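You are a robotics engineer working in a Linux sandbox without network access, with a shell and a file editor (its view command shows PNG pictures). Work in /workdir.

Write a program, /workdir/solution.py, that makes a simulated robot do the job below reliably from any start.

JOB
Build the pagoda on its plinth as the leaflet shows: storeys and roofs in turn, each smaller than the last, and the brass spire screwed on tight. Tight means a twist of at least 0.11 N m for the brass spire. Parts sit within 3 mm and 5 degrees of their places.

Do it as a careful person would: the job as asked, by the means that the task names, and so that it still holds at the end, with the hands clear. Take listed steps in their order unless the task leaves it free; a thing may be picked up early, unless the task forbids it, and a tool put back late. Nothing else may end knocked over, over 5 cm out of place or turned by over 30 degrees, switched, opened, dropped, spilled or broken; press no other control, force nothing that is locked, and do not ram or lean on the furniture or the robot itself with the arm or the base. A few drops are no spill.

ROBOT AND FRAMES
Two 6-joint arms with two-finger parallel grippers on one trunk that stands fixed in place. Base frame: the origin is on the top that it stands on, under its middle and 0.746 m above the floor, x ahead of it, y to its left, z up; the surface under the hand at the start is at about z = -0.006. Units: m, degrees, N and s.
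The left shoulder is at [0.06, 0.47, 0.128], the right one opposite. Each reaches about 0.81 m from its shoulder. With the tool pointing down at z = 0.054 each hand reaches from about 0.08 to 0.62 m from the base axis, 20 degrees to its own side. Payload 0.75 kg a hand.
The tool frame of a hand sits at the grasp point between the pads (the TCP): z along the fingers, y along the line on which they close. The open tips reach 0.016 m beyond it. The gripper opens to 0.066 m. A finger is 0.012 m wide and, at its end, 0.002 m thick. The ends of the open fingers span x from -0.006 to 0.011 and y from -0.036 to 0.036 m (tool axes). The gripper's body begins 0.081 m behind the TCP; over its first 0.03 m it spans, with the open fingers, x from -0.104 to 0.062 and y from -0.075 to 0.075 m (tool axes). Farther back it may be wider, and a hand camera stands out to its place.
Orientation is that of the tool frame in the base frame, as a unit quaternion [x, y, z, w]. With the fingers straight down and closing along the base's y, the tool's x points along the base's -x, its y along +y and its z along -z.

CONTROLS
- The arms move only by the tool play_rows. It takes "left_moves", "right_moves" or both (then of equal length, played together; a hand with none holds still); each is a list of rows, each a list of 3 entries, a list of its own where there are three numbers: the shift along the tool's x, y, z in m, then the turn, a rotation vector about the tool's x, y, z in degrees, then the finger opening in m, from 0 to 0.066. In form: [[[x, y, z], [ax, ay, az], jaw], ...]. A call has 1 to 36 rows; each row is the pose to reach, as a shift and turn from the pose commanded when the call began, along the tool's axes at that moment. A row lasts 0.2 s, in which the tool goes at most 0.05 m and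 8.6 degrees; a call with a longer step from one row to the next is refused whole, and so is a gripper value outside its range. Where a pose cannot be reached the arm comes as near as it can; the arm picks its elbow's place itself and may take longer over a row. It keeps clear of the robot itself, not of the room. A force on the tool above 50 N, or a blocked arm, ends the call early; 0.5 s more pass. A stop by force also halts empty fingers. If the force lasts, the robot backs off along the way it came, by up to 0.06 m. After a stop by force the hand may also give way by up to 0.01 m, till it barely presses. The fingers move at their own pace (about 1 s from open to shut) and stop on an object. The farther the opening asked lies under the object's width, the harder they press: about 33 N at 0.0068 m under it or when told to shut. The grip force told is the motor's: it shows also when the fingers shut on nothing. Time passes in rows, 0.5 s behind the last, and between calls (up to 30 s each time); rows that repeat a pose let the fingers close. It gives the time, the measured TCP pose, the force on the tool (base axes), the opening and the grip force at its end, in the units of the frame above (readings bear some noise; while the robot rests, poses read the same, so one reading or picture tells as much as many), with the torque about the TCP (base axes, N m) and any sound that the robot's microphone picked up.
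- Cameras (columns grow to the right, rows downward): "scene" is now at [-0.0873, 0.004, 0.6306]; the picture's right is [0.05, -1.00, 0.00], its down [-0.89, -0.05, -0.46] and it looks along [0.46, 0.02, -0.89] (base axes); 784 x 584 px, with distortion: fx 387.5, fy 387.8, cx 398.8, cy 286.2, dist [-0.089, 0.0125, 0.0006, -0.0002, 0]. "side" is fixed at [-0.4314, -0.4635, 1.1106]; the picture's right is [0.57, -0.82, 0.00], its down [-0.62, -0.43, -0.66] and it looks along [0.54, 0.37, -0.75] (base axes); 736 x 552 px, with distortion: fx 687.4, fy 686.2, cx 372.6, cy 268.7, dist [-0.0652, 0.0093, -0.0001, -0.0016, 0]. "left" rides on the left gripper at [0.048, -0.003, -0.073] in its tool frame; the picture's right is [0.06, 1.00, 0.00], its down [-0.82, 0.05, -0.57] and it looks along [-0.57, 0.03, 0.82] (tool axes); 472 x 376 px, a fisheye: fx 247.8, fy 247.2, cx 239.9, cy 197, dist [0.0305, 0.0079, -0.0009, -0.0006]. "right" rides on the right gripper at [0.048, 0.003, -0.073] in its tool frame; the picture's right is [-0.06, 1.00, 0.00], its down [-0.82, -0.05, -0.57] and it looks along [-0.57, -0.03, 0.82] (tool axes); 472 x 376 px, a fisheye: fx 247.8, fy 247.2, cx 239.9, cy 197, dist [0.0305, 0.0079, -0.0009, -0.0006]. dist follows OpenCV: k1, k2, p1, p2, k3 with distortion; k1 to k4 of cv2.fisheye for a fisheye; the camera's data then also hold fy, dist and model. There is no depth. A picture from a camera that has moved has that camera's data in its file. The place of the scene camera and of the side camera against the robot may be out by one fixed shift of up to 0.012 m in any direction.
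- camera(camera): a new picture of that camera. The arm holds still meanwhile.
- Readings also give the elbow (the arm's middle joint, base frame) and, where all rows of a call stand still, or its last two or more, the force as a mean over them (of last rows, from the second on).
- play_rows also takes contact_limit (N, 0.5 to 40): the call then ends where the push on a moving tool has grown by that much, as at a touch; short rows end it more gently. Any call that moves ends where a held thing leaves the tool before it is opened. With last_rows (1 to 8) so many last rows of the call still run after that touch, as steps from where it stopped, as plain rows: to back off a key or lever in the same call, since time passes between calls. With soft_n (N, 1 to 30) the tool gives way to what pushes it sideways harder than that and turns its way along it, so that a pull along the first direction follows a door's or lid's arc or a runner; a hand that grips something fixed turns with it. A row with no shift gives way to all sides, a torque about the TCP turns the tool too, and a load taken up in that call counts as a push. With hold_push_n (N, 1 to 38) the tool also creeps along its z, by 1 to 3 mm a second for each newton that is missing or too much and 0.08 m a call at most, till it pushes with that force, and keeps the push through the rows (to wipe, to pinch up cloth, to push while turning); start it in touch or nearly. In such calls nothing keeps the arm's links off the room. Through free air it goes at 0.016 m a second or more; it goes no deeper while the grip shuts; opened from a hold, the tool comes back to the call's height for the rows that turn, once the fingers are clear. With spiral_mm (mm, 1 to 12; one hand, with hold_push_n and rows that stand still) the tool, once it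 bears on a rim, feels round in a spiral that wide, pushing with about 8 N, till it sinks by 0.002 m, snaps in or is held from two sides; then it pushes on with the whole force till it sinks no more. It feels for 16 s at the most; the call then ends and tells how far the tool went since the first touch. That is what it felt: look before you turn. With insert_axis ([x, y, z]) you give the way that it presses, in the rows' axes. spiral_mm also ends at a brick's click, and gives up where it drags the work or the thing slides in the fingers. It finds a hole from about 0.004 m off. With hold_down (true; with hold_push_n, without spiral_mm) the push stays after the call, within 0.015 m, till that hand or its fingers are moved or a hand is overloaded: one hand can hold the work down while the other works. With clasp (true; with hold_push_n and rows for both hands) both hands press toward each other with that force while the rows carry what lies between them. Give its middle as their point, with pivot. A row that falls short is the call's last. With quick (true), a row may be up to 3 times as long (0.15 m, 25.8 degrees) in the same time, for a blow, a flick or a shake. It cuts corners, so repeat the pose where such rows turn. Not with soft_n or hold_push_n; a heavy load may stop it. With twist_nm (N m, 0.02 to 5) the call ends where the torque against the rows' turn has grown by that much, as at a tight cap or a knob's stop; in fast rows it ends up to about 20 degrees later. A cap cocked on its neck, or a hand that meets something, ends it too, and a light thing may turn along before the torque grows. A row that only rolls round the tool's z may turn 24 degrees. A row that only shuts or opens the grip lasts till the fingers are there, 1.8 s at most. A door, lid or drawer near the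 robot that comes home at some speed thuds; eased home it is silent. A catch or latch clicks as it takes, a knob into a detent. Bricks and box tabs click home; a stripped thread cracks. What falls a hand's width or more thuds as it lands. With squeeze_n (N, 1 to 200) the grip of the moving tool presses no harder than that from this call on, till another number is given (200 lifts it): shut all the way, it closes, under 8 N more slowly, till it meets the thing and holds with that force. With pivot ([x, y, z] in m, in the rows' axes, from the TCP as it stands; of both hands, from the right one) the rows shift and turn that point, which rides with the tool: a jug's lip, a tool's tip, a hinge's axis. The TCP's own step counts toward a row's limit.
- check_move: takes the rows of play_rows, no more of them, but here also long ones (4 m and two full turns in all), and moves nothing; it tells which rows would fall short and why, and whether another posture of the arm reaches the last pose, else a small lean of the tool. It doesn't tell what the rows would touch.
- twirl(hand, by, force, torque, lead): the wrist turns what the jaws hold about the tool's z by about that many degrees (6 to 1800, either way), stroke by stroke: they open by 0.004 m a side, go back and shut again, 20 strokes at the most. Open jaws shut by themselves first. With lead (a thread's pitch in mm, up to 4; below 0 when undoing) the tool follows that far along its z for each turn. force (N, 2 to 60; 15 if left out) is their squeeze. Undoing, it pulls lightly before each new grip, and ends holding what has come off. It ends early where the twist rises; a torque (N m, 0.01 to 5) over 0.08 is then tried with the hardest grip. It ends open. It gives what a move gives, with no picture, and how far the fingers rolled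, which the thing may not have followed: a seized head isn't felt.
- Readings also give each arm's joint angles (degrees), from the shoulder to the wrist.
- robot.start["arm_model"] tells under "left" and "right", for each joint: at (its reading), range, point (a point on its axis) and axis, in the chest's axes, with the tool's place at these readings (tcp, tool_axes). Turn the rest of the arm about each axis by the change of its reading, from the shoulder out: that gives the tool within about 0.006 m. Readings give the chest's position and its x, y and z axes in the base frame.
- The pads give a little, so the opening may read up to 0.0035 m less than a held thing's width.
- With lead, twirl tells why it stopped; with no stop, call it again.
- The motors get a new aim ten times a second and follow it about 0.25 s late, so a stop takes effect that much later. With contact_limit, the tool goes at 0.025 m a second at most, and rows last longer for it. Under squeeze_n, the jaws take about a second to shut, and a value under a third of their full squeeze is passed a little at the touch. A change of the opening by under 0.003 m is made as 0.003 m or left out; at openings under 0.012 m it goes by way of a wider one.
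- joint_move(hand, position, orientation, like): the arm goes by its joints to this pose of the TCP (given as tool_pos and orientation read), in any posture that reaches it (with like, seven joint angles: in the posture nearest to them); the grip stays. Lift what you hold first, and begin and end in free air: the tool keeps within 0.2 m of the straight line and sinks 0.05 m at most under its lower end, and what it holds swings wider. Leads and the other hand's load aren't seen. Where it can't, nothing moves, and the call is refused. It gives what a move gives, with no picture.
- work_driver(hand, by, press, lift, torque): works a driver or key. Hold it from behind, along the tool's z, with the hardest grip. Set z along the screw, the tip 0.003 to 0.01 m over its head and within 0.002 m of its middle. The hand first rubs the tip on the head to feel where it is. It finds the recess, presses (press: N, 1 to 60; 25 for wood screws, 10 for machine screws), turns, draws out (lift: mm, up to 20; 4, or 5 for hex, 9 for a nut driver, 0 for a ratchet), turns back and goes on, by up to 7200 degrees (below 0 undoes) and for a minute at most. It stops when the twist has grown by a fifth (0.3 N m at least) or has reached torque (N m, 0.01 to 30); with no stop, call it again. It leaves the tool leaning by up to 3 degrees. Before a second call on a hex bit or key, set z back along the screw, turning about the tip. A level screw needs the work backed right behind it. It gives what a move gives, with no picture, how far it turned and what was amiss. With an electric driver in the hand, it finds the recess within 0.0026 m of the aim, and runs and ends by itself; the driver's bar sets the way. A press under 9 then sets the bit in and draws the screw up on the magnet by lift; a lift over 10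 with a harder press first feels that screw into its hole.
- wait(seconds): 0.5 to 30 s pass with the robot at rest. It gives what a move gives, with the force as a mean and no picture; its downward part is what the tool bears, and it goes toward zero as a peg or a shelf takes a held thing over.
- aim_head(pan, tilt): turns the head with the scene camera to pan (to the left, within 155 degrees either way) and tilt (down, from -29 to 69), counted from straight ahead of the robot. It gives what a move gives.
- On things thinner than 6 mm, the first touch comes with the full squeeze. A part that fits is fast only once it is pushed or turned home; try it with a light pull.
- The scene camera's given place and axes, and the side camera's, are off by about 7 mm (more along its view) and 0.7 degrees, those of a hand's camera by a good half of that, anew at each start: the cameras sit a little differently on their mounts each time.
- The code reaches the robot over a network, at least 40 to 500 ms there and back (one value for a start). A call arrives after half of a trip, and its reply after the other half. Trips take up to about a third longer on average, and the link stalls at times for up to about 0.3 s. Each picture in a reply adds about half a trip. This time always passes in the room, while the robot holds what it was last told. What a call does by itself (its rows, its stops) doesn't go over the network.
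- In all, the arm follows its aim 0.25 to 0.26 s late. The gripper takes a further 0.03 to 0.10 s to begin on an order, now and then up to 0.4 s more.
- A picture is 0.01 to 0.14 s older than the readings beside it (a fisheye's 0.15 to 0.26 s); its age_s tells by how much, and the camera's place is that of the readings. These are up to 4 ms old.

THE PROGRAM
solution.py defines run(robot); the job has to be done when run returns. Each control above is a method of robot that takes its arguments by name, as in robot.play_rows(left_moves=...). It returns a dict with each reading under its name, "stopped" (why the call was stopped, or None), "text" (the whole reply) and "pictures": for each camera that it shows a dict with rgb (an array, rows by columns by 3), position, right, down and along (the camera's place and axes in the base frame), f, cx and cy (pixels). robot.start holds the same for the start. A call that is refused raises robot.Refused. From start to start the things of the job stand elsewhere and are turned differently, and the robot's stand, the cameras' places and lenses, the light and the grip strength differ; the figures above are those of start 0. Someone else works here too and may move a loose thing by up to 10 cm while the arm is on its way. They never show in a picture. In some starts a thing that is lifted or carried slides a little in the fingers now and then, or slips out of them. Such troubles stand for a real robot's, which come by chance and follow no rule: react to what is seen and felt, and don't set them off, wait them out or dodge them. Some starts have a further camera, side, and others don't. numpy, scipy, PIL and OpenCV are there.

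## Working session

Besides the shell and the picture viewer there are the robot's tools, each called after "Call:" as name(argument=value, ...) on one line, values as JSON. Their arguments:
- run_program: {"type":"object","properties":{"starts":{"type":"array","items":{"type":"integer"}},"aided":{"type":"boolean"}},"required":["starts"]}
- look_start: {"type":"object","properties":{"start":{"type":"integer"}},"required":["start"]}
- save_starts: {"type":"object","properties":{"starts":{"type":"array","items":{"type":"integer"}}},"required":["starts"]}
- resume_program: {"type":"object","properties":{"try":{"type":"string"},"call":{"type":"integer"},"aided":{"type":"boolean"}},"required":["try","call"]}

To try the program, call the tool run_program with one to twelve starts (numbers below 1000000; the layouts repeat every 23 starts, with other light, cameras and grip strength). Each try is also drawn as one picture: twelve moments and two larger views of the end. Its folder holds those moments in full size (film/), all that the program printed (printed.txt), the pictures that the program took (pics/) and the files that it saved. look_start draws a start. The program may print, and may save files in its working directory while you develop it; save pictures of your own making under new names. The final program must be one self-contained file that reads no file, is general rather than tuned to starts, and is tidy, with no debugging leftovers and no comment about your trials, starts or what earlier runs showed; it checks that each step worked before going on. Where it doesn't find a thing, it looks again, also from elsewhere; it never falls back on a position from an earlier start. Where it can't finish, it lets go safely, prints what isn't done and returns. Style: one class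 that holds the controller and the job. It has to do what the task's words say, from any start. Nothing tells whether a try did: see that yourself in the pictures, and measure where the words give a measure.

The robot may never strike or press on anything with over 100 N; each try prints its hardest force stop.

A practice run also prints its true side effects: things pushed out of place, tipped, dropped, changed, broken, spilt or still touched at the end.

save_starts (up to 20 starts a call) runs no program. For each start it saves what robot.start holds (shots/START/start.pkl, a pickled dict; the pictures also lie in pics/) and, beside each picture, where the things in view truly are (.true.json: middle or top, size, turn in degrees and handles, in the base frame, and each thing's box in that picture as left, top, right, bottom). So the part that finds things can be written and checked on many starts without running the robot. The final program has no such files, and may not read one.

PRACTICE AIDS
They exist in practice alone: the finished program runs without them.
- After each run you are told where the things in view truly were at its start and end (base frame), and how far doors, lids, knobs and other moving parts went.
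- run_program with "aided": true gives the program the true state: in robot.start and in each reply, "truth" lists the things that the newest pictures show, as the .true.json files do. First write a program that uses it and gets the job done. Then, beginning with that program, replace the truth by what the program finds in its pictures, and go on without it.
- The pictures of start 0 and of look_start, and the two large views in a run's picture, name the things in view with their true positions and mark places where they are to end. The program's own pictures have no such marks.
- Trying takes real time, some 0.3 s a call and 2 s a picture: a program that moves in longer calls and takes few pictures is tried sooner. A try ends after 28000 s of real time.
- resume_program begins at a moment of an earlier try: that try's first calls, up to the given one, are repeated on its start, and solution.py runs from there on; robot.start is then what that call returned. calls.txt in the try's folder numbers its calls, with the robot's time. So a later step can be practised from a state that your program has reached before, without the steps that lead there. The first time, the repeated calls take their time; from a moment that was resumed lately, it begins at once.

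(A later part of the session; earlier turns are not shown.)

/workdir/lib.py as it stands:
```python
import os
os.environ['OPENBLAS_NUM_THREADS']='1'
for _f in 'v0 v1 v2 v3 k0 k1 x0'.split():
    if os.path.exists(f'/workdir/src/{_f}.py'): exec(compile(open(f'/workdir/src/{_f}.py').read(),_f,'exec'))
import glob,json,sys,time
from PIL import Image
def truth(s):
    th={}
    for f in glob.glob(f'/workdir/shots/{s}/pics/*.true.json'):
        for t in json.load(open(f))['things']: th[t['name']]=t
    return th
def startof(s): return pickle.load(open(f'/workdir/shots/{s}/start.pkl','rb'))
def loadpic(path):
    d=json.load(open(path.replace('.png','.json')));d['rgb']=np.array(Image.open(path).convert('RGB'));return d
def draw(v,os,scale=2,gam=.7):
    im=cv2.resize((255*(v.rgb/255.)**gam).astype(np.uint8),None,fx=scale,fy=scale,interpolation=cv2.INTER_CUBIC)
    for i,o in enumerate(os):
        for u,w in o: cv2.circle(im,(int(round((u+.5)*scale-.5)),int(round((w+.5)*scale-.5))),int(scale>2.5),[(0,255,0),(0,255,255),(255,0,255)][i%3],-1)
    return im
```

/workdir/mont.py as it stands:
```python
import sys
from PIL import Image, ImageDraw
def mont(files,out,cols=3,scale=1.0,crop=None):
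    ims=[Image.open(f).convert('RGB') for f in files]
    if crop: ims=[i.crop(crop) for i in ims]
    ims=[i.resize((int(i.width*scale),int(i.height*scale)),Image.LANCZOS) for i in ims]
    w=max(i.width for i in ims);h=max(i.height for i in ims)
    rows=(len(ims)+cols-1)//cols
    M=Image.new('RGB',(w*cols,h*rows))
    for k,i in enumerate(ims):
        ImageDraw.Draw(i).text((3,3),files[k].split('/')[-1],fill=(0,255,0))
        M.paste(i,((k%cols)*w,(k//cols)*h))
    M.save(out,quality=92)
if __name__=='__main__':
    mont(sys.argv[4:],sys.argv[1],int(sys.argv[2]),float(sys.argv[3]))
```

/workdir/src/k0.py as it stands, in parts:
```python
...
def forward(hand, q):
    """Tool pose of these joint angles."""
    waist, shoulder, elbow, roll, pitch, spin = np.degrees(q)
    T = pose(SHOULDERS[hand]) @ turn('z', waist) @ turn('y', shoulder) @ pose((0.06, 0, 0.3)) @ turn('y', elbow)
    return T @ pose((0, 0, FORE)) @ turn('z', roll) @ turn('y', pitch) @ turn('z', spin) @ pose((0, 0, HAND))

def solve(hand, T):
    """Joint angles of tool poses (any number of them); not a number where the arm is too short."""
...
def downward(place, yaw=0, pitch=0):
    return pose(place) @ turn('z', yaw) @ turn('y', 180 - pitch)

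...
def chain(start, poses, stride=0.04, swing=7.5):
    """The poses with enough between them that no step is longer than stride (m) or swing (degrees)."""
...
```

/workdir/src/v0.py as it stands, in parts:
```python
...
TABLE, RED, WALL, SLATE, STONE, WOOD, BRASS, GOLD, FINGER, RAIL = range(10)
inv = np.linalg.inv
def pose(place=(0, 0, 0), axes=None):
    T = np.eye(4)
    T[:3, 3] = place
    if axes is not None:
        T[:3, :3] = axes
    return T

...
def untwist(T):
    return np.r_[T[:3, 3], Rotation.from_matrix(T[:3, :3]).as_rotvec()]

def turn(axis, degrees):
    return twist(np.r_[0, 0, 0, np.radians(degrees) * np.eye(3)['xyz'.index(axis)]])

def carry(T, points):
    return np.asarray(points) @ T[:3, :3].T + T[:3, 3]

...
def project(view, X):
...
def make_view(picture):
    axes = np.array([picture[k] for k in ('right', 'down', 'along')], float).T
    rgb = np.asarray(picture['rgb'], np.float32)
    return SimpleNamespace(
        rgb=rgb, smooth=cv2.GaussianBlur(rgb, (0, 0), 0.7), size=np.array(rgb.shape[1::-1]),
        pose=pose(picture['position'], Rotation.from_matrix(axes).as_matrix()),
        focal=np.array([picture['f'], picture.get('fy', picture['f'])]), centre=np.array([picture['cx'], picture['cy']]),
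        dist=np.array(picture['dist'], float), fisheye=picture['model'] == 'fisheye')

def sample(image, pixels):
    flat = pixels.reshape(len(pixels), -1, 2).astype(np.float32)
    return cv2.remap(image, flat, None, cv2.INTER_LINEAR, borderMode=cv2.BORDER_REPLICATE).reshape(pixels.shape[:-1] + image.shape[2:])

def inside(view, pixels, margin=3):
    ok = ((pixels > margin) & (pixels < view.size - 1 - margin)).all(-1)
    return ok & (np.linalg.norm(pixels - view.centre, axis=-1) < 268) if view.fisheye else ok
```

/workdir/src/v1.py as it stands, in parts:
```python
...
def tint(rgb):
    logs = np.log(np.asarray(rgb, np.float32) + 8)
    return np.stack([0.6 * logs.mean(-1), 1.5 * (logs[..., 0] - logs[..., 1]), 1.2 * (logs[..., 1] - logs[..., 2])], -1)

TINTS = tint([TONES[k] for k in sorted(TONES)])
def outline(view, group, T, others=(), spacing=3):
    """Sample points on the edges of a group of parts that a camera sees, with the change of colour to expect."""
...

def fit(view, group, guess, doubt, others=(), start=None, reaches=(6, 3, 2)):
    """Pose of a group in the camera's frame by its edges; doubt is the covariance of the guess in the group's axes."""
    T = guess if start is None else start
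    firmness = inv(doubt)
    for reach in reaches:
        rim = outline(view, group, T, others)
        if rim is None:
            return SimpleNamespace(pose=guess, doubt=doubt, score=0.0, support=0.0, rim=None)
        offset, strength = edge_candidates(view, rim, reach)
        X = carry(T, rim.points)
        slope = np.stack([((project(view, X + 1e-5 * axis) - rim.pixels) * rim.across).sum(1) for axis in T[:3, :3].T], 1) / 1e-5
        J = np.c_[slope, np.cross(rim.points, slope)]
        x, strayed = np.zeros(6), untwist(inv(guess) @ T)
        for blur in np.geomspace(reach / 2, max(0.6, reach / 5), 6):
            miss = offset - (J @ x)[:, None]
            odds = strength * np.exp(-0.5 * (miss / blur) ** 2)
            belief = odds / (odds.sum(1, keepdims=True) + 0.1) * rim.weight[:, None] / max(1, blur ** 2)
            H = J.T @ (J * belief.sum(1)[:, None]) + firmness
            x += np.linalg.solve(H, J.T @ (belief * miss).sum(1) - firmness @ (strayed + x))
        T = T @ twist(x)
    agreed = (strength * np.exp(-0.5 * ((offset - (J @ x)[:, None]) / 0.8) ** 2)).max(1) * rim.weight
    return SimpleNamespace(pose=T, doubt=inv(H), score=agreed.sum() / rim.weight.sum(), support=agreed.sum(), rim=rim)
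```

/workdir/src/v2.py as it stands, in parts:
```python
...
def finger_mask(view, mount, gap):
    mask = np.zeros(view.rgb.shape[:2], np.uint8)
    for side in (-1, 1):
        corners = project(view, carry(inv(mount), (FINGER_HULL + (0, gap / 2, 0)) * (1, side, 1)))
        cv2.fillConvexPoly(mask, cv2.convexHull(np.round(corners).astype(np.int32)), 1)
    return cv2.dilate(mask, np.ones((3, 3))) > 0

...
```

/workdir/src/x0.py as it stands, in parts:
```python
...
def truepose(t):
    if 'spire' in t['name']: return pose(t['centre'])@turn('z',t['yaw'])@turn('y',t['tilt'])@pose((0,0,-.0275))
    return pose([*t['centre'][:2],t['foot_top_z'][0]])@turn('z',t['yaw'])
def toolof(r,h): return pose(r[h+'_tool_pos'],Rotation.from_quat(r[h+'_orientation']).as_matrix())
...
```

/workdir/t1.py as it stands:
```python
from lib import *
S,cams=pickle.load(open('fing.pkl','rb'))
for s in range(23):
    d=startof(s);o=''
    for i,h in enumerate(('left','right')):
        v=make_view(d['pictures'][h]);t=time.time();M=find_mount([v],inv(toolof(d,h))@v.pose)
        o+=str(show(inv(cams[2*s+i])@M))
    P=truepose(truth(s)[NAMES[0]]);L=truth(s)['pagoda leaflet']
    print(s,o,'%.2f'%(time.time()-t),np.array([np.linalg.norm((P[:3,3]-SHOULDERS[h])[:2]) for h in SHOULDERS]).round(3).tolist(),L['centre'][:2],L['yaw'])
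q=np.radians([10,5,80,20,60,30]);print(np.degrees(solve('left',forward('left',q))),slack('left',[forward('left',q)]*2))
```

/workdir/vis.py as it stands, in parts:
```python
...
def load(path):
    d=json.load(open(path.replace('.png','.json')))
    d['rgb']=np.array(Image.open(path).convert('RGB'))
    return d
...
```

```bash
cd /workdir && sed -i "s/L=truth(s)\['pagoda leaflet'\]/L=truth(s).get('pagoda leaflet',dict(centre=[],yaw=0))/" t1.py && python3 t1.py
cat > src/e1.py <<'E'

def run(robot):
    st=robot.start;h='right';log=[]
    P=truepose({t['name']:t for t in st['truth']}[NAMES[0]])
    aim=[downward(st[h+'_tool_pos'])]
    robot.joint_move(hand=h,position=list(aim[0][:3,3]),orientation=list(Rotation.from_matrix(aim[0][:3,:3]).as_quat()))
    def go(poses,jaw=OPEN):
        rows=[[list(x[:3]),list(np.degrees(x[3:])),jaw] for x in (untwist(inv(aim[0])@T) for T in chain(aim[0],poses))]
        r=robot.play_rows(**{h+'_moves':rows});aim[0]=poses[-1];return r
    G=downward(P[:3,3]+(0,-.015,.085),76,15)
    go([pose((0,0,.1))@G,G]);q0=solve(h,G);print(np.degrees(q0))
    for j in range(6):
        for d in list(np.arange(2.4,-2.5,-.6))+list(np.arange(-1.8,2.5,.6)):
            q=q0+np.eye(6)[j]*np.radians(d);r=go([forward(h,q)]*2)
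            c=robot.camera(camera=h)
            log.append((j,d,q,r,c['pictures'][h]))
    pickle.dump(log,open('log.pkl','wb'))
E
cat src/{v0,v1,v2,k0,x0,e1}.py > solution.py
```

```text
0 [ 0.29 -0.08 -0.12 -0.06 -0.14  0.01][-0.33 -0.05 -0.04 -0.04  0.11 -0.03] 0.45 [0.501, 0.462] [0.631, -0.016] -106.0
1 [-0.23 -0.06 -0.06 -0.03  0.06 -0.03][-0.04 -0.08 -0.1  -0.06  0.01  0.  ] 0.43 [0.773, 0.25] [] 0
2 [-0.03 -0.05 -0.1  -0.03  0.02  0.  ][-0.23 -0.1  -0.14 -0.06  0.11 -0.03] 0.40 [0.548, 0.438] [0.629, -0.132] -90.0
3 [ 0.11 -0.07 -0.1  -0.06 -0.05  0.02][-0.24  0.01  0.01  0.02  0.07 -0.04] 0.38 [0.587, 0.371] [0.531, -0.072] -87.0
4 [ 0.16 -0.04 -0.05 -0.02 -0.1   0.01][ 2.45 -3.47  8.09 -0.64  0.09  0.87] 0.46 [0.298, 0.649] [] 0
5 [-0.18 -0.12 -0.09 -0.07  0.09  0.01][-0.19 -0.05 -0.07 -0.03  0.07  0.01] 0.42 [0.466, 0.546] [0.625, 0.024] -80.0
6 [-0.24 -0.03 -0.04 -0.01  0.06 -0.03][ 2.02 -2.24  6.11 -0.17 -0.25  0.55] 0.43 [0.416, 0.687] [0.623, 0.076] -82.0
7 [ 0.05 -0.05 -0.07 -0.03 -0.05 -0.01][-0.12 -0.04 -0.04 -0.01  0.02 -0.01] 0.38 [0.424, 0.677] [0.552, 0.097] -81.0
8 [ 1.14 -5.91  6.01  0.13 -0.47  0.28][-0.18  0.01 -0.05  0.03  0.07 -0.02] 0.38 [0.323, 0.675] [0.682, 0.021] -105.0
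9 [ 0.54 -0.18 -0.03 -0.14 -0.26  0.03][-0.15 -0.04 -0.05 -0.02  0.05 -0.01] 0.42 [0.37, 0.582] [0.644, 0.047] -87.0
10 [ 0.52 -0.15 -0.3  -0.15 -0.16  0.05][-4.86 -4.15 15.32 -0.27  0.53 -0.44] 0.39 [0.508, 0.485] [0.692, 0.037] -81.0
11 [ 0.08 -0.02 -0.03 -0.01 -0.05  0.02][ 0.02 -0.12 -0.17 -0.1   0.04  0.02] 0.43 [0.359, 0.608] [0.583, 0.126] -80.0
12 [-0.04  0.   -0.04  0.01  0.01  0.  ][-0.13 -0.01 -0.04 -0.01  0.02 -0.01] 0.47 [0.506, 0.478] [0.665, -0.01] -99.0
13 [ 0.08 -0.05 -0.1  -0.03 -0.01  0.01][-3.41 -3.68  7.25 -1.02  0.6  -0.52] 0.36 [0.47, 0.512] [0.638, -0.007] -98.0
14 [ 0.13 -0.01 -0.04  0.01 -0.04  0.01][-0.56 -0.08 -0.15 -0.09  0.17 -0.08] 0.40 [0.515, 0.5] [0.722, 0.074] -85.0
15 [ 0.02 -0.15 -0.09 -0.09 -0.02 -0.02][-0.05 -0.05 -0.09 -0.04  0.04  0.01] 0.40 [0.523, 0.532] [0.625, -0.095] -92.0
16 [ 0.3  -0.06 -0.1  -0.01 -0.17  0.05][-0.17 -0.02 -0.03 -0.01  0.05 -0.  ] 0.40 [0.556, 0.421] [0.689, -0.099] -77.0
17 [ 0.17 -0.03 -0.09 -0.   -0.09  0.02][-0.15 -0.06 -0.09 -0.04  0.08 -0.01] 0.45 [0.599, 0.498] [0.583, -0.033] -76.0
18 [ 0.03 -0.01  0.01  0.02 -0.05 -0.01][-0.01 -0.59 -1.06 -0.62  0.09  0.06] 0.44 [0.486, 0.525] [0.654, 0.049] -100.0
19 [ 0.21 -0.03 -0.09 -0.02 -0.07  0.03][-0.14 -0.04 -0.07 -0.01  0.04 -0.01] 0.53 [0.445, 0.572] [0.644, 0.143] -83.0
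20 [ 0.74 -0.1  -0.24 -0.13 -0.17  0.12][-0.36  0.03 -0.    0.03  0.13 -0.03] 0.42 [0.483, 0.491] [0.6, 0.035] -83.0
21 [ 0.02 -0.03 -0.06 -0.01 -0.03  0.01][-0.35 -0.14 -0.16 -0.08  0.16 -0.02] 0.40 [0.647, 0.545] [0.7, 0.126] -90.0
22 [ 0.09  0.   -0.02  0.02 -0.05  0.01][-0.25 -0.08 -0.05 -0.05  0.09 -0.01] 0.47 [0.642, 0.522] [0.681, 0.166] -80.0
[10.  5. 80. 20. 60. 30.] [42. 42.]
```

Call:
run_program(starts=[0], aided=true)

```text
start 0: the program ran to its end; ended at 128 s after 206 calls; force stops 0; side effects: none; picture: runs/007_start0/film.png
truly, at the start (base frame, m): pagoda plinth middle [0.163, -0.02, 0.014], turned 166.0 degrees; largest pagoda storey middle [0.06, -0.274, 0.014], turned 168.0 degrees; largest pagoda roof middle [0.477, 0.429, 0.013], turned 164.0 degrees; second largest pagoda storey middle [0.312, 0.31, 0.014], turned 17.0 degrees; second largest pagoda roof middle [0.349, -0.035, 0.013], turned 53.0 degrees; second smallest pagoda storey middle [0.214, -0.262, 0.014], turned 155.0 degrees; second smallest pagoda roof middle [0.227, 0.208, 0.013], turned 72.0 degrees; smallest pagoda storey middle [0.543, 0.29, 0.014], turned 79.0 degrees; smallest pagoda roof middle [0.371, -0.3, 0.012], turned 157.0 degrees; brass spire middle [0.446, -0.126, 0.002], turned -88.0 degrees; pagoda leaflet middle [0.631, -0.016, 0.126], turned -106.0 degrees
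truly, at the end (base frame, m): pagoda plinth middle [0.163, -0.02, 0.014], turned 166.0 degrees; largest pagoda storey middle [0.06, -0.274, 0.014], turned 168.0 degrees; largest pagoda roof middle [0.477, 0.429, 0.013], turned 164.0 degrees; second largest pagoda storey middle [0.312, 0.31, 0.014], turned 17.0 degrees; second largest pagoda roof middle [0.349, -0.035, 0.013], turned 53.0 degrees; second smallest pagoda storey middle [0.214, -0.262, 0.014], turned 155.0 degrees; second smallest pagoda roof middle [0.227, 0.208, 0.013], turned 72.0 degrees; smallest pagoda storey middle [0.543, 0.29, 0.014], turned 79.0 degrees; smallest pagoda roof middle [0.371, -0.3, 0.012], turned 157.0 degrees; brass spire middle [0.446, -0.126, 0.002], turned -88.0 degrees; pagoda leaflet middle [0.631, -0.016, 0.126], turned -106.0 degrees
[ 76.77  13.21 103.35  -0.27  48.44   0.92]
```

```bash
cd /workdir && cat > t2.py <<'E'
from lib import *
log=pickle.load(open('runs/007_start0/log.pkl','rb'));h='right'
S,cams=pickle.load(open('fing.pkl','rb'));M=cams[1]
P=truepose(truth(0)[NAMES[0]]);D=np.diag([.01]*3+[.08]*3)**2;E=None
rows=[]
for j,d,q,r,p in log:
    v=make_view(p);v.hidden=finger_mask(v,M,OPEN);T=toolof(r,h)
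    g=inv(T@(E if E is not None else I4)@M)@P
    f=fit(v,[(PARTS[0].shape,I4)],g,D,reaches=(10,6,3,2))
    if E is None or f.score<.5: f=max([fit(v,[(PARTS[0].shape,I4)],turn('x',a)@turn('y',b)@g,D,reaches=(10,6,3,2)) for a in (-6,-3,0,3,6) for b in (-6,-3,0,3,6)],key=lambda f:f.score)
    W=P@inv(f.pose)@inv(M);E=inv(T)@W
    rows.append((j,d,np.degrees(solve(h,T)-q),np.degrees(solve(h,W)-solve(h,T)),f.score,W,T))
pickle.dump(rows,open('hyst.pkl','wb'))
for j,d,a,b,s,W,T in rows: print(j,'%4.1f'%d,' read-cmd',a,' true-read',b,'%.2f'%s)
E
python3 t2.py
```

```text
0  2.4  read-cmd [-0.33  0.47  0.06  0.04  0.09  0.08]  true-read [ 1.54 -0.34  0.23 -1.1  -2.36  4.17] 0.60
0  1.8  read-cmd [ 0.26  0.57 -0.06  0.13  0.37 -0.08]  true-read [ 1.5  -0.42  0.36 -0.98 -2.53  3.94] 0.58
0  1.2  read-cmd [ 0.38  0.63 -0.08 -0.12  0.39  0.07]  true-read [ 1.44 -0.47  0.36 -0.94 -2.39  3.83] 0.59
0  0.6  read-cmd [ 0.23  0.65  0.06  0.15  0.16 -0.25]  true-read [ 1.24 -0.53  0.43 -0.4  -2.49  3.4 ] 0.60
0 -0.0  read-cmd [ 0.43  0.6   0.12 -0.05  0.29  0.04]  true-read [ 1.32 -0.49  0.41 -0.68 -2.5   3.55] 0.60
0 -0.6  read-cmd [ 0.48  0.66  0.34 -0.18 -0.01  0.14]  true-read [ 1.22 -0.51  0.4  -0.35 -2.42  3.28] 0.60
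0 -1.2  read-cmd [0.27 0.64 0.42 0.03 0.02 0.12]  true-read [ 1.13 -0.55  0.44 -0.2  -2.42  3.16] 0.61
0 -1.8  read-cmd [ 0.36  0.62  0.49 -0.09 -0.06  0.09]  true-read [ 1.15 -0.51  0.4  -0.19 -2.38  3.04] 0.61
0 -2.4  read-cmd [ 0.45  0.66  0.48 -0.19 -0.1  -0.03]  true-read [ 1.01 -0.54  0.42 -0.   -2.36  2.72] 0.61
0 -1.8  read-cmd [-0.13  0.66  0.42 -0.05  0.13  0.15]  true-read [ 1.11 -0.54  0.42 -0.16 -2.4   2.99] 0.58
0 -1.2  read-cmd [-0.23  0.62  0.49 -0.36  0.09  0.41]  true-read [ 0.94 -0.53  0.44  0.23 -2.48  2.5 ] 0.61
0 -0.6  read-cmd [-0.31  0.65  0.45 -0.43  0.11  0.4 ]  true-read [ 1.08 -0.51  0.41 -0.01 -2.42  2.72] 0.60
0 -0.0  read-cmd [-0.45  0.59  0.51 -0.17  0.21  0.13]  true-read [ 1.14 -0.46  0.34 -0.22 -2.4   3.19] 0.59
0  0.6  read-cmd [-0.25  0.6   0.64 -0.1  -0.48 -0.  ]  true-read [ 1.25 -0.47  0.32 -0.54 -2.32  3.55] 0.61
0  1.2  read-cmd [-0.44  0.6   0.62 -0.09 -0.38  0.08]  true-read [ 1.12 -0.46  0.34 -0.07 -2.44  2.92] 0.57
0  1.8  read-cmd [-0.29  0.53  0.71 -0.19 -0.4  -0.02]  true-read [ 1.38 -0.42  0.36 -0.75 -2.55  3.63] 0.59
0  2.4  read-cmd [-0.38  0.54  0.67  0.1  -0.18  0.07]  true-read [ 1.43 -0.4   0.33 -1.01 -2.56  3.78] 0.57
1  2.4  read-cmd [ 0.12  0.64  0.61  0.15  0.08 -0.1 ]  true-read [ 1.09 -0.33  0.25 -0.19 -2.39  3.14] 0.59
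1  1.8  read-cmd [ 0.11  1.29  0.51  0.25  0.37 -0.32]  true-read [ 1.13 -0.36  0.35 -0.24 -2.54  3.18] 0.60
1  1.2  read-cmd [ 0.08  1.79  0.52 -0.2   0.27  0.32]  true-read [ 1.17 -0.28  0.19 -0.26 -2.32  3.19] 0.59
1  0.6  read-cmd [0.11 1.68 0.6  0.13 0.11 0.09]  true-read [ 1.2  -0.41  0.29 -0.41 -2.37  3.48] 0.58
1 -0.0  read-cmd [ 0.07  1.83  0.54 -0.15  0.51  0.05]  true-read [ 1.26 -0.4   0.33 -0.44 -2.41  3.54] 0.57
1 -0.6  read-cmd [ 0.08  1.67  0.47 -0.09  0.11  0.03]  true-read [ 1.2  -0.57  0.51 -0.39 -2.56  3.31] 0.60
1 -1.2  read-cmd [ 0.07  1.69  0.47 -0.15  0.44  0.06]  true-read [ 1.23 -0.38  0.5  -0.18 -2.62  3.24] 0.62
1 -1.8  read-cmd [ 0.08  1.52  0.52  0.21  0.21 -0.21]  true-read [ 1.3  -0.43  0.27 -0.61 -2.29  3.57] 0.61
1 -2.4  read-cmd [ 0.04  1.63  0.5   0.    0.27 -0.36]  true-read [ 1.26 -0.55  0.44 -0.52 -2.47  3.4 ] 0.63
1 -1.8  read-cmd [ 0.07  1.    0.54 -0.16  0.02  0.17]  true-read [ 1.24 -0.46  0.26 -0.48 -2.34  3.44] 0.61
1 -1.2  read-cmd [ 0.01  0.41  0.49  0.29  0.09 -0.14]  true-read [ 1.32 -0.51  0.38 -0.66 -2.42  3.68] 0.62
1 -0.6  read-cmd [ 0.05  0.41  0.57  0.08  0.14 -0.07]  true-read [ 1.33 -0.48  0.32 -0.78 -2.42  3.84] 0.60
1 -0.0  read-cmd [ 0.06  0.44  0.45  0.11  0.21 -0.09]  true-read [ 1.18 -0.58  0.51 -0.23 -2.59  3.06] 0.61
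1  0.6  read-cmd [ 0.08  0.43  0.56  0.27 -0.16 -0.17]  true-read [ 1.21 -0.48  0.34 -0.37 -2.37  3.22] 0.60
1  1.2  read-cmd [ 0.12  0.29  0.49 -0.11 -0.15  0.  ]  true-read [ 1.15 -0.44  0.37 -0.29 -2.47  3.14] 0.60
1  1.8  read-cmd [ 0.13  0.44  0.46 -0.05  0.1   0.05]  true-read [ 1.09 -0.41  0.39 -0.13 -2.54  2.94] 0.55
1  2.4  read-cmd [ 0.08  0.33  0.49  0.11  0.08 -0.09]  true-read [ 1.22 -0.27  0.1  -0.45 -2.16  3.45] 0.59
2  2.4  read-cmd [ 0.05  1.48  0.34  0.12 -0.16 -0.15]  true-read [ 1.22 -0.47  0.44 -0.28 -2.56  3.2 ] 0.56
2  1.8  read-cmd [ 0.1   1.48  0.85  0.07  0.25 -0.07]  true-read [ 1.16 -0.45  0.36 -0.2  -2.42  3.11] 0.57
2  1.2  read-cmd [ 0.02  1.53  0.99  0.07  0.08 -0.22]  true-read [ 1.21 -0.4   0.27 -0.32 -2.29  3.16] 0.60
2  0.6  read-cmd [ 0.05  1.46  1.13 -0.07  0.1  -0.18]  true-read [ 1.2  -0.21  0.   -0.37 -2.04  3.21] 0.58
2 -0.0  read-cmd [ 0.05  1.45  0.86  0.24  0.35 -0.36]  true-read [ 1.23 -0.32  0.18 -0.38 -2.29  3.34] 0.58
2 -0.6  read-cmd [ 0.08  1.55  0.91  0.1   0.29 -0.32]  true-read [ 1.07 -0.57  0.52 -0.04 -2.62  2.77] 0.58
2 -1.2  read-cmd [ 0.07  1.5   0.99 -0.2   0.27  0.26]  true-read [ 1.3  -0.46  0.37 -0.67 -2.43  3.78] 0.59
2 -1.8  read-cmd [ 0.07  1.49  0.82 -0.1   0.4   0.12]  true-read [ 1.21 -0.47  0.41 -0.31 -2.49  3.4 ] 0.64
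2 -2.4  read-cmd [ 0.1   1.51  0.96 -0.22  0.18  0.15]  true-read [ 1.15 -0.5   0.4  -0.37 -2.43  3.15] 0.63
2 -1.8  read-cmd [ 0.08  1.51  0.26 -0.19  0.11  0.11]  true-read [ 1.14 -0.52  0.49 -0.31 -2.59  3.  ] 0.66
2 -1.2  read-cmd [ 0.06  1.48  0.18  0.35 -0.08 -0.38]  true-read [ 1.18 -0.48  0.4  -0.38 -2.51  3.24] 0.65
2 -0.6  read-cmd [ 0.09  1.51  0.05  0.12  0.13 -0.24]  true-read [ 1.16 -0.48  0.32 -0.34 -2.38  3.21] 0.63
2 -0.0  read-cmd [ 0.06  1.45  0.1  -0.22  0.17  0.26]  true-read [ 1.3  -0.45  0.28 -0.62 -2.35  3.64] 0.60
2  0.6  read-cmd [ 0.06  1.49 -0.11  0.01  0.35  0.2 ]  true-read [ 1.25 -0.46  0.34 -0.47 -2.45  3.5 ] 0.61
2  1.2  read-cmd [ 0.05  1.45  0.08 -0.26  0.06  0.25]  true-read [ 1.23 -0.36  0.21 -0.28 -2.25  3.22] 0.57
2  1.8  read-cmd [0.07 1.39 0.09 0.06 0.19 0.16]  true-read [ 1.15 -0.24  0.02 -0.17 -2.17  2.98] 0.60
2  2.4  read-cmd [ 0.05  1.42  0.05 -0.1   0.16  0.08]  true-read [ 1.23 -0.36  0.18 -0.32 -2.27  3.24] 0.57
3  2.4  read-cmd [ 0.06  1.42  0.85  0.13  0.36 -0.36]  true-read [ 1.29 -0.41  0.39 -0.57 -2.53  3.53] 0.57
3  1.8  read-cmd [ 0.04  1.42  0.82  0.66  0.3  -0.5 ]  true-read [ 1.26 -0.41  0.32 -0.46 -2.48  3.44] 0.59
3  1.2  read-cmd [ 0.08  1.42  0.74  0.23  0.43 -0.35]  true-read [ 1.25 -0.41  0.32 -0.47 -2.44  3.39] 0.58
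3  0.6  read-cmd [ 0.04  1.37  0.79  0.15 -0.12 -0.57]  true-read [ 1.26 -0.43  0.32 -0.55 -2.42  3.55] 0.60
3 -0.0  read-cmd [ 0.01  1.39  0.67  0.42  0.2  -0.58]  true-read [ 1.23 -0.45  0.43 -0.4  -2.63  3.3 ] 0.59
3 -0.6  read-cmd [ 0.1   1.35  0.79  0.3  -0.02 -0.32]  true-read [ 1.2  -0.41  0.32 -0.42 -2.42  3.26] 0.57
3 -1.2  read-cmd [ 0.07  1.36  0.79  0.33 -0.08 -0.43]  true-read [ 1.21 -0.41  0.33 -0.38 -2.39  3.35] 0.58
3 -1.8  read-cmd [ 0.07  1.34  0.79  0.22 -0.04 -0.35]  true-read [ 1.23 -0.39  0.32 -0.34 -2.39  3.38] 0.59
3 -2.4  read-cmd [ 0.1   1.34  0.83  0.41 -0.12 -0.31]  true-read [ 1.16 -0.33  0.18 -0.28 -2.2   3.16] 0.58
3 -1.8  read-cmd [ 0.07  1.31  0.88 -0.11 -0.05 -0.23]  true-read [ 1.26 -0.33  0.19 -0.56 -2.17  3.62] 0.57
3 -1.2  read-cmd [ 0.09  1.35  0.78 -0.12 -0.09 -0.06]  true-read [ 1.22 -0.4   0.32 -0.39 -2.38  3.41] 0.57
3 -0.6  read-cmd [ 0.13  1.37  0.73 -0.18  0.32 -0.02]  true-read [ 1.21 -0.43  0.42 -0.44 -2.55  3.47] 0.56
3 -0.0  read-cmd [ 0.1   1.42  0.67 -0.08  0.3  -0.04]  true-read [ 1.18 -0.49  0.47 -0.36 -2.66  3.29] 0.58
3  0.6  read-cmd [ 0.07  1.37  0.7   0.05  0.13 -0.08]  true-read [ 1.03 -0.48  0.45  0.1  -2.57  2.47] 0.58
3  1.2  read-cmd [ 0.05  1.39  0.64  0.03  0.39 -0.09]  true-read [ 1.15 -0.52  0.44 -0.26 -2.56  3.  ] 0.57
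3  1.8  read-cmd [ 0.06  1.39  0.61  0.04  0.32 -0.12]  true-read [ 1.14 -0.52  0.46 -0.19 -2.6   2.98] 0.57
3  2.4  read-cmd [0.08 1.36 0.65 0.05 0.03 0.05]  true-read [ 1.19 -0.43  0.35 -0.29 -2.49  3.07] 0.58
4  2.4  read-cmd [ 0.07  1.33  0.68  0.01 -0.29 -0.06]  true-read [ 1.17 -0.33  0.22 -0.07 -2.4   3.1 ] 0.59
4  1.8  read-cmd [0.1  1.37 0.6  0.01 0.18 0.05]  true-read [ 1.14 -0.37  0.27 -0.1  -2.42  3.03] 0.61
4  1.2  read-cmd [ 0.05  1.42  0.54 -0.11  0.46 -0.18]  true-read [ 1.19 -0.46  0.4  -0.27 -2.53  3.19] 0.58
4  0.6  read-cmd [ 0.05  1.34  0.63  0.21  0.09 -0.18]  true-read [ 1.22 -0.4   0.34 -0.37 -2.46  3.27] 0.60
4 -0.0  read-cmd [ 0.11  1.36  0.61 -0.26  0.25 -0.01]  true-read [ 1.12 -0.44  0.36 -0.09 -2.43  2.93] 0.59
4 -0.6  read-cmd [ 0.09  1.31  0.68  0.    0.35 -0.  ]  true-read [ 1.14 -0.4   0.31 -0.23 -2.34  3.13] 0.60
4 -1.2  read-cmd [ 0.11  1.37  0.6  -0.19  0.05  0.07]  true-read [ 1.15 -0.5   0.42 -0.29 -2.46  3.22] 0.60
4 -1.8  read-cmd [ 0.12  1.36  0.65  0.07  0.31 -0.08]  true-read [ 1.2  -0.52  0.4  -0.53 -2.42  3.6 ] 0.61
4 -2.4  read-cmd [ 0.08  1.35  0.65 -0.18  0.49 -0.04]  true-read [ 1.2  -0.53  0.44 -0.52 -2.43  3.43] 0.61
4 -1.8  read-cmd [ 0.11  1.35  0.64 -0.29 -0.2   0.05]  true-read [ 1.18 -0.51  0.41 -0.43 -2.42  3.33] 0.62
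4 -1.2  read-cmd [ 0.05  1.37  0.62 -0.12 -0.12 -0.2 ]  true-read [ 1.22 -0.53  0.45 -0.52 -2.47  3.48] 0.61
4 -0.6  read-cmd [ 0.06  1.41  0.53  0.04  0.24 -0.05]  true-read [ 1.22 -0.56  0.54 -0.39 -2.69  3.28] 0.61
4 -0.0  read-cmd [ 0.08  1.38  0.66 -0.15 -0.06  0.15]  true-read [ 0.99 -0.5   0.34  0.23 -2.33  2.35] 0.60
4  0.6  read-cmd [ 0.07  1.31  0.7  -0.09 -0.22  0.1 ]  true-read [ 1.21 -0.35  0.24 -0.37 -2.4   3.25] 0.59
4  1.2  read-cmd [ 0.01  1.25  0.7  -0.03 -0.18 -0.08]  true-read [ 1.29 -0.31  0.2  -0.48 -2.33  3.52] 0.59
4  1.8  read-cmd [ 0.1   1.29  0.65 -0.23 -0.36  0.18]  true-read [ 1.13 -0.37  0.27 -0.1  -2.52  2.95] 0.59
4  2.4  read-cmd [0.11 1.3  0.62 0.02 0.22 0.22]  true-read [ 1.1  -0.32  0.22 -0.03 -2.39  2.9 ] 0.59
5  2.4  read-cmd [ 0.09  1.3   0.66 -0.12 -0.03 -0.21]  true-read [ 1.13 -0.48  0.4  -0.2  -2.52  2.97] 0.61
5  1.8  read-cmd [ 0.05  1.34  0.58 -0.02  0.09  0.29]  true-read [ 1.25 -0.5   0.44 -0.5  -2.58  3.45] 0.60
5  1.2  read-cmd [ 0.09  1.34  0.56  0.35  0.12 -0.34]  true-read [ 1.08 -0.53  0.5  -0.12 -2.64  2.88] 0.62
5  0.6  read-cmd [ 0.03  1.35  0.56  0.12 -0.14  0.01]  true-read [ 1.22 -0.47  0.41 -0.41 -2.45  3.33] 0.60
5 -0.0  read-cmd [0.04 1.32 0.6  0.14 0.16 0.2 ]  true-read [ 1.08 -0.51  0.43 -0.06 -2.48  2.77] 0.60
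5 -0.6  read-cmd [ 0.12  1.32  0.64 -0.18 -0.07  0.31]  true-read [ 1.04 -0.51  0.42 -0.05 -2.45  2.97] 0.58
5 -1.2  read-cmd [0.09 1.34 0.55 0.11 0.02 0.31]  true-read [ 1.   -0.52  0.48  0.22 -2.55  2.34] 0.60
5 -1.8  read-cmd [ 0.07  1.3   0.65 -0.01  0.1   0.22]  true-read [ 1.2  -0.44  0.38 -0.38 -2.44  3.36] 0.60
5 -2.4  read-cmd [ 0.08  1.35  0.56 -0.13 -0.05  0.42]  true-read [ 1.1  -0.5   0.44 -0.22 -2.46  3.06] 0.59
5 -1.8  read-cmd [ 0.06  1.37  0.51 -0.07 -0.1   0.17]  true-read [ 1.11 -0.54  0.53 -0.16 -2.6   2.87] 0.60
5 -1.2  read-cmd [ 0.11  1.32  0.56 -0.41  0.22  0.21]  true-read [ 1.16 -0.48  0.48 -0.27 -2.61  3.16] 0.57
5 -0.6  read-cmd [ 0.09  1.3   0.61 -0.34  0.13 -0.03]  true-read [ 1.22 -0.45  0.41 -0.45 -2.52  3.37] 0.57
5 -0.0  read-cmd [ 0.05  1.3   0.61  0.13  0.08 -0.36]  true-read [ 1.17 -0.43  0.39 -0.31 -2.48  3.19] 0.59
5  0.6  read-cmd [ 0.13  1.29  0.63 -0.24  0.07  0.22]  true-read [ 1.03 -0.44  0.39  0.06 -2.47  2.63] 0.62
5  1.2  read-cmd [ 0.06  1.31  0.59 -0.05  0.09 -0.3 ]  true-read [ 1.16 -0.47  0.45 -0.3  -2.55  3.11] 0.63
5  1.8  read-cmd [ 0.    1.32  0.61 -0.14  0.06 -0.17]  true-read [ 1.28 -0.48  0.4  -0.52 -2.47  3.49] 0.61
5  2.4  read-cmd [ 0.03  1.31  0.64 -0.28  0.05  0.17]  true-read [ 1.24 -0.45  0.36 -0.38 -2.42  3.26] 0.61
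```

```bash
cd /workdir && python3 mont.py pics/a.jpg 4 0.5 $(for s in 1 2 3 4 5 6 7 8 9 10 11 12 13 14 15 16 17 18 19 21; do echo shots/$s/pics/000_scene.png; done)
```

```text
(no output)
```

View /workdir/pics/a.jpg

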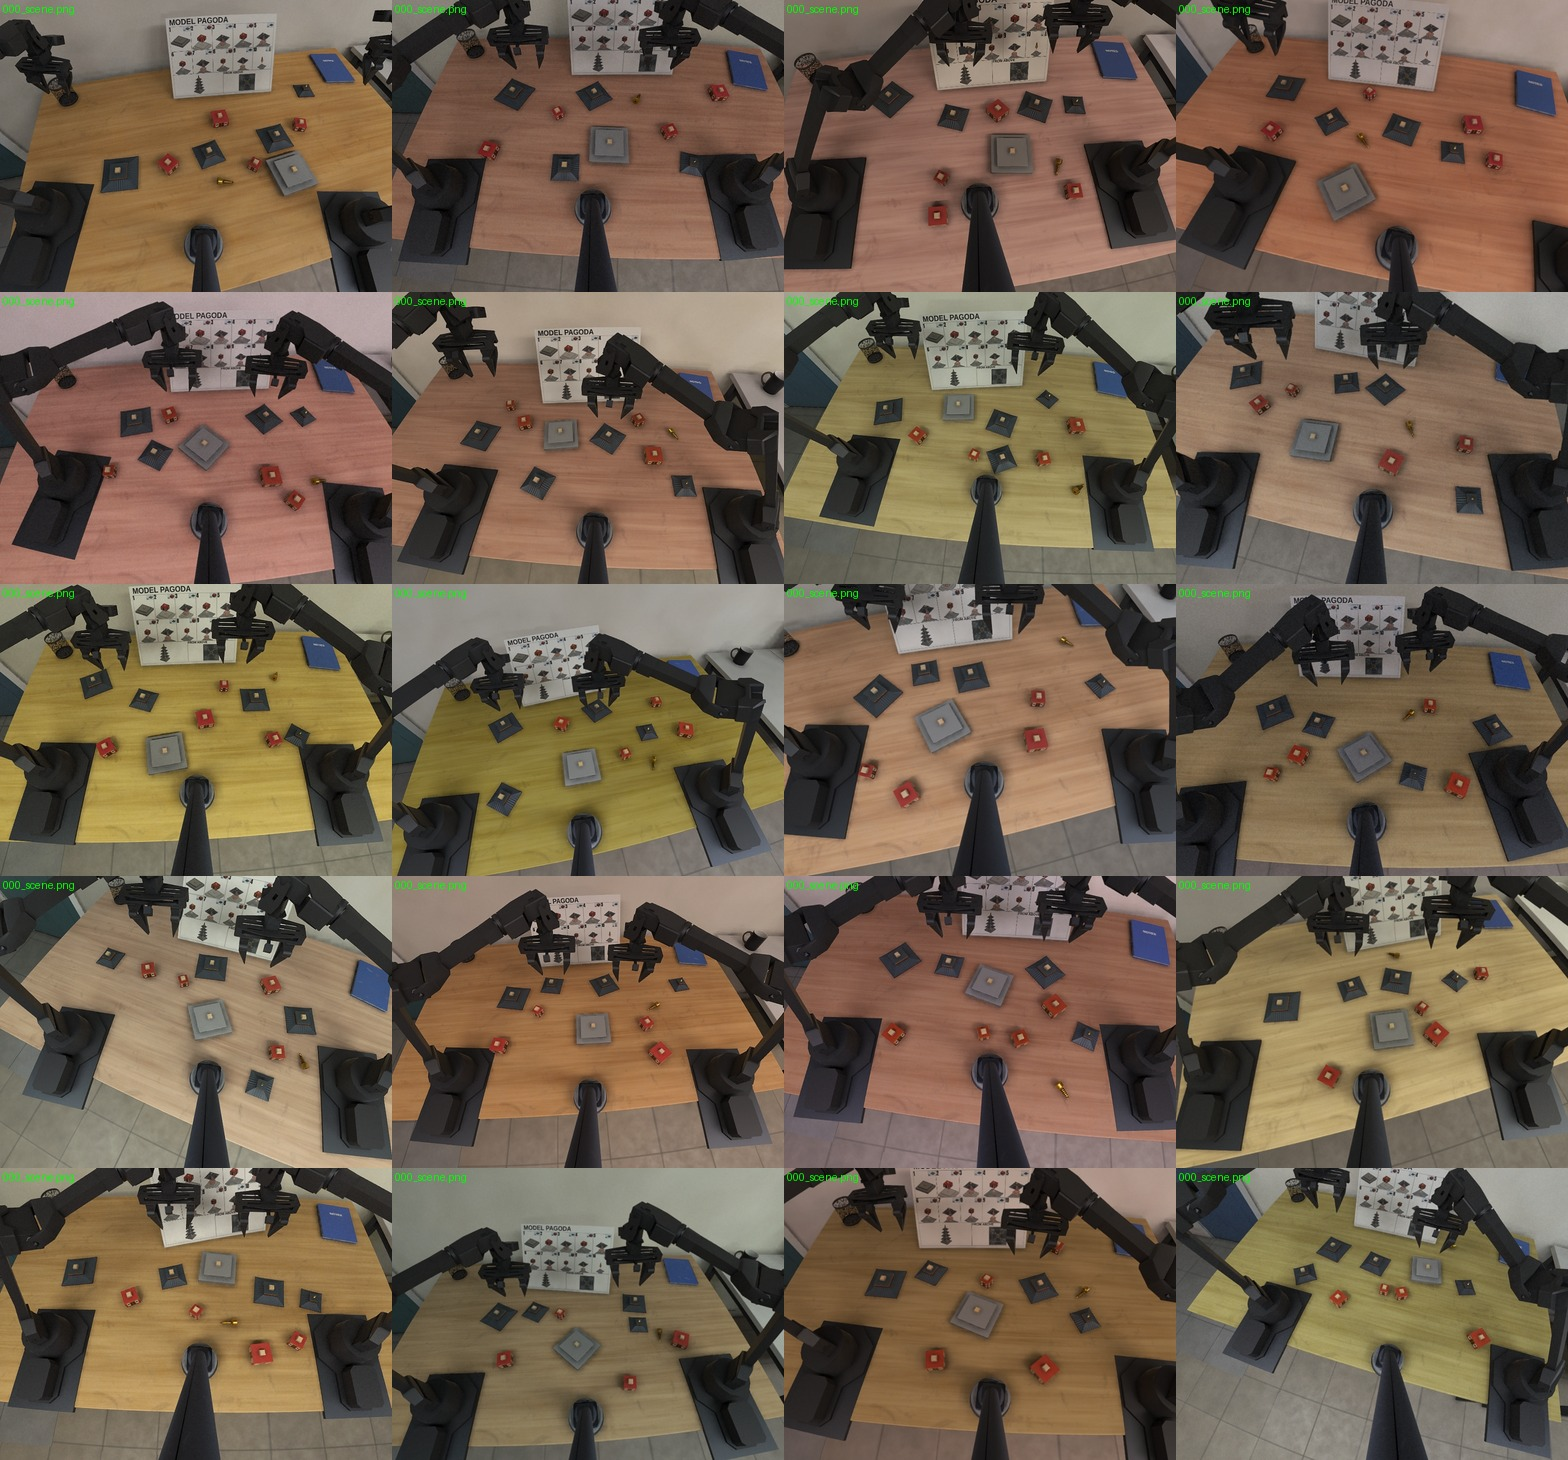

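```bash
cd /workdir && cat > src/v3.py <<'E'

def spread(across, up, tilt, yaw):
    """Covariance of a pose from its deviations in m and degrees."""
    return np.diag(np.r_[across, across, up, np.radians([tilt, tilt, yaw])] ** 2)

def lattice(span, step, heights=(0,)):
    line = np.arange(-span, span + 1e-9, step)
    return np.stack(np.meshgrid(line, line, heights), -1).reshape(-1, 3)

def search(view, group, guesses, shifts, doubt, others=(), keep=2):
    """The best fit after trying each guess (base frame) at each shift."""
    back = inv(view.pose)
    step = np.diff(np.unique(shifts[:, 0])).min(initial=1) * view.focal[0] / np.linalg.norm((back @ guesses[0])[:3, 3])
    blur = float(np.clip(0.5 * step, 1, 3))
    slopes = np.stack(np.gradient(cv2.GaussianBlur(tint(view.smooth), (0, 0), blur), axis=(1, 0)), -1) * 2.5 * blur
    slopes[view.hidden] = 0
    slopes = np.pad(slopes, ((1, 1), (1, 1), (0, 0), (0, 0)))
    ranked = []
    for guess in guesses:
        rim = outline(view, group, back @ guess, others, spacing=5)
        if rim is not None:
            pixels = project(view, carry(back @ guess, rim.points) + (shifts @ back[:3, :3].T)[:, None])
            u, v = np.clip(np.round(pixels) + 1, 0, view.size + 1).astype(int).transpose(2, 0, 1)
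            wanted = (rim.change[:, :, None] * rim.across[:, None] * ~rim.crease[:, None, None]).astype(np.float32)
            match = np.maximum(np.einsum('snck,nck->sn', slopes[v, u], wanted), 0) ** 2
            scores = (match / (match + 0.05)) @ rim.weight / rim.weight.sum()
            ranked.append((scores.max(), back @ pose(shifts[scores.argmax()]) @ guess))
    ranked.sort(key=lambda entry: -entry[0])
    reaches = (7, 4, 3, 2) if blur > 1.5 else (4, 2, 2)
    fits = [fit(view, group, T, doubt, others, reaches=reaches) for _, T in ranked[:keep]]
    return max(fits, key=lambda f: f.score, default=missed(back @ guesses[0], doubt))

def top_view(view, centre, span, height, cell):
    """The picture's tints on a level square round centre, with the base-frame place of each cell and whether it is seen."""
    line = np.arange(-span, span, cell)
    places = np.stack(np.broadcast_arrays(centre[0] + line[:, None], centre[1] + line, height), -1)
    X = carry(inv(view.pose), places)
    pixels = project(view, X)
    seen = inside(view, pixels) & (X[..., 2] > 0.02) & (sample(view.hidden.astype(np.float32), pixels) < 0.5)
    tints = tint(sample(view.smooth, pixels))
    warm = seen & (tints[..., 1] + tints[..., 2] > 0.25)
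    return SimpleNamespace(places=places, seen=seen, tints=tints, table=np.median(tints[warm], 0) if warm.any() else TINTS[TABLE])

def spots(view, stuff, centre, span, table, count):
    """Places on the table where the colours suggest a part of this material, likeliest first."""
    cell = 0.0025
    top = top_view(view, centre, span, table + {RED: 0.022, SLATE: 0.032, STONE: 0.025, BRASS: 0.01}[stuff], cell)
    light, red, yellow = (top.tints - top.table).transpose(2, 0, 1)
    blur = lambda image, size: cv2.GaussianBlur((image * top.seen).astype(np.float32), (0, 0), size / cell)
    ramp = lambda image, low, high: np.clip((image - low) / (high - low), 0, 1)
    grey = ramp(-(red + yellow) / top.table[1:].sum(), 0.3, 0.6)
    if stuff == RED:
        likely = blur(ramp(red, 0.25, 0.6), 0.011)
    elif stuff == BRASS:
        likely = blur(ramp(yellow, 0.15, 0.6) * ramp(-red, -0.6, -0.35), 0.007)
    else:
        dark = ramp(-light, 0.15, 0.3)
        body = grey * (dark if stuff == SLATE else 1 - dark)
        warmth = 0.5 * light + red + yellow
        spot = np.maximum(blur(warmth, 0.005) - blur(warmth, 0.014), 0)
        likely = np.sqrt(spot) * blur(body, 0.02) ** 2 * 2
    peaks = np.argwhere((likely == cv2.dilate(likely, np.ones((13, 13)))) & (likely > 0.06))
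    peaks = peaks[np.argsort(-likely[tuple(peaks.T)])][:count]
    return [np.r_[top.places[i, j, :2], table] for i, j in peaks]

LYING = pose((0, 0, 0.0088)) @ turn('y', 102) @ pose((0, 0, -0.012))
E
python3 - <<'E'
s=open('/workdir/src/v1.py').read()
s=s.replace("            return SimpleNamespace(pose=guess, doubt=doubt, score=0.0, support=0.0, rim=None)","            return missed(guess, doubt)")
s=s.replace("def fit(view","def missed(guess, doubt):\n    return SimpleNamespace(pose=guess, doubt=doubt, score=0.0, support=0.0, rim=None)\n\ndef fit(view")
open('/workdir/src/v1.py','w').write(s)
s=open('/workdir/src/v0.py').read()
s=s.replace("fisheye=picture['model'] == 'fisheye')","fisheye=picture['model'] == 'fisheye', hidden=np.zeros(rgb.shape[:2], bool))")
open('/workdir/src/v0.py','w').write(s)
E
cat > t3.py <<'E'
from lib import *
for s in eval(sys.argv[1]):
    d=startof(s);th=truth(s);v=make_view(d['pictures']['scene']);t=time.time();o='%2d '%s
    for stuff,n in ((STONE,4),(RED,7),(SLATE,8),(BRASS,4)):
        C=spots(v,stuff,(.25,0),.62,-.005,n)
        for k,p in enumerate(PARTS):
            if p.stuff!=stuff: continue
            W=truepose(th[NAMES[k]]);good=[];bad=[0]
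            for i,c in enumerate(C):
                if k<9: f=search(v,[(p.shape,I4)],[pose(c)@turn('z',a) for a in range(0,90,10)],lattice(.009,.003),spread(.01,.012,1,6),keep=1)
                else: f=search(v,[(p.shape,I4)],[pose(c)@turn('z',a)@LYING for a in range(0,360,15)],lattice(.009,.003),spread(.006,.006,4,4),keep=2)
                E=inv(W)@v.pose@f.pose
                ok=np.linalg.norm(E[:3,3])<.035 and (k<9 or E[2,2]>.9)
                (good if ok else bad).append((f.score,i) if ok else f.score)
            g=max(good,default=(0,9));o+=' %d:%2d/%2d#%d'%(k,g[0]*100,max(bad)*100,g[1])
    print(o,'%.1f'%(time.time()-t),flush=True)
E
python3 t3.py "range(0,23,2)" > /tmp/a & python3 t3.py "range(1,23,2)" >/tmp/b; wait; sort -n /tmp/a /tmp/b
```

```text
 0  0:61/12#0 1:71/50#0 3:75/48#1 5:76/58#2 7:74/50#3 2: 0/53#9 4:66/21#1 6: 0/58#9 8: 0/27#9 9:66/ 0#0 2.9
 1  0:64/35#1 1:71/51#0 3:78/54#1 5:78/52#2 7:80/43#3 2:71/55#0 4:71/60#1 6:68/58#5 8: 0/53#9 9:73/ 0#0 2.6
 2  0:60/12#0 1:82/51#0 3:77/54#1 5:79/57#2 7:79/43#3 2:68/59#1 4:69/57#3 6:72/59#2 8: 0/55#9 9:74/46#0 3.3
 3  0:48/21#0 1:79/36#0 3:77/65#1 5:71/61#2 7:75/45#4 2:57/48#0 4:69/45#7 6: 0/52#9 8: 0/39#9 9:55/45#0 3.4
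 4  0:64/42#2 1:78/45#0 3:76/57#1 5:78/60#2 7:73/40#3 2:62/47#6 4:70/54#1 6:20/59#5 8: 0/39#9 9:62/ 0#0 2.7
 5  0:53/ 9#0 1:74/70#0 3:82/44#1 5:65/55#2 7:69/44#3 2:66/21#1 4: 0/51#9 6:68/24#4 8: 0/53#9 9:72/32#0 2.9
 6  0:60/38#1 1:68/62#0 3:79/53#1 5:76/64#2 7:74/44#3 2:68/53#1 4:65/59#0 6:67/59#3 8: 0/50#9 9: 0/59#9 3.0
 7  0:61/22#0 1:79/62#0 3:79/59#1 5:72/60#3 7:73/47#5 2:71/65#2 4:76/63#0 6:67/67#1 8: 0/51#9 9:62/ 0#0 2.9
 8  0:54/10#0 1:79/70#1 3:90/62#0 5:69/59#2 7:72/42#3 2: 0/53#9 4:64/15#3 6: 0/53#9 8: 0/29#9 9:53/ 0#0 2.8
 9  0:68/34#0 1:81/50#0 3:76/68#1 5:74/55#2 7:79/50#3 2:66/61#6 4:71/51#4 6: 0/63#9 8: 0/50#9 9:76/ 0#0 3.1
10  0:62/14#0 1:78/52#0 3:74/61#1 5:76/49#2 7:78/46#3 2: 0/22#9 4: 0/22#9 6: 0/16#9 8: 0/18#9 9:63/43#0 3.6
11  0:61/16#0 1:73/52#0 3:69/51#2 5:74/47#3 7:81/48#4 2:74/50#0 4:71/52#4 6: 0/51#9 8: 0/40#9 9: 0/76#9 2.9
12  0:60/10#0 1:70/46#0 3:75/60#1 5:78/56#2 7:74/57#3 2:75/22#1 4: 0/55#9 6: 0/21#9 8: 0/33#9 9:59/ 0#0 2.7
13  0:56/14#0 1:79/57#0 3:84/62#1 5:70/67#2 7:86/51#3 2:72/56#2 4:65/56#7 6: 0/56#9 8: 0/45#9 9:70/53#0 3.5
14  0:65/18#0 1:80/50#0 3:73/73#1 5:69/55#2 7:81/45#3 2:70/15#3 4:15/62#4 6: 0/49#9 8: 0/43#9 9: 0/55#9 2.3
15  0: 0/62#9 1:69/48#0 3:83/61#1 5: 0/64#9 7:83/50#3 2:76/21#6 4: 0/61#9 6: 0/39#9 8: 0/35#9 9:71/41#0 2.9
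16  0:56/14#0 1:80/58#0 3:83/75#2 5:77/52#1 7:72/49#3 2:66/17#2 4: 0/57#9 6: 0/18#9 8: 0/16#9 9:78/ 0#0 2.8
17  0:69/39#2 1:70/52#0 3:79/53#2 5:72/62#4 7:75/42#5 2:67/59#3 4:71/54#2 6: 0/44#9 8: 0/47#9 9:41/ 0#0 3.1
18  0:51/15#1 1:69/51#0 3:73/49#1 5:71/54#2 7:75/51#3 2:61/19#4 4: 0/54#9 6: 0/25#9 8: 0/27#9 9:63/ 0#0 2.4
19  0:57/15#0 1:31/59#0 3:72/31#1 5:48/53#2 7:72/42#3 2:68/54#1 4:64/53#3 6: 0/51#9 8: 0/41#9 9: 0/57#9 3.3
20  0:72/21#0 1:83/67#0 3:84/52#1 5:79/52#2 7:81/48#3 2:68/57#4 4:71/57#0 6: 0/59#9 8: 0/29#9 9:65/ 0#0 2.9
21  0:60/13#0 1:82/59#0 3:74/68#1 5:76/65#2 7:80/51#3 2:62/18#4 4: 0/54#9 6: 0/22#9 8: 0/25#9 9: 0/30#9 2.8
22  0:67/17#0 1:72/57#0 3:74/66#1 5:80/49#2 7:79/47#3 2:70/43#5 4:69/54#7 6: 0/59#9 8: 0/31#9 9: 0/64#9 2.7
```

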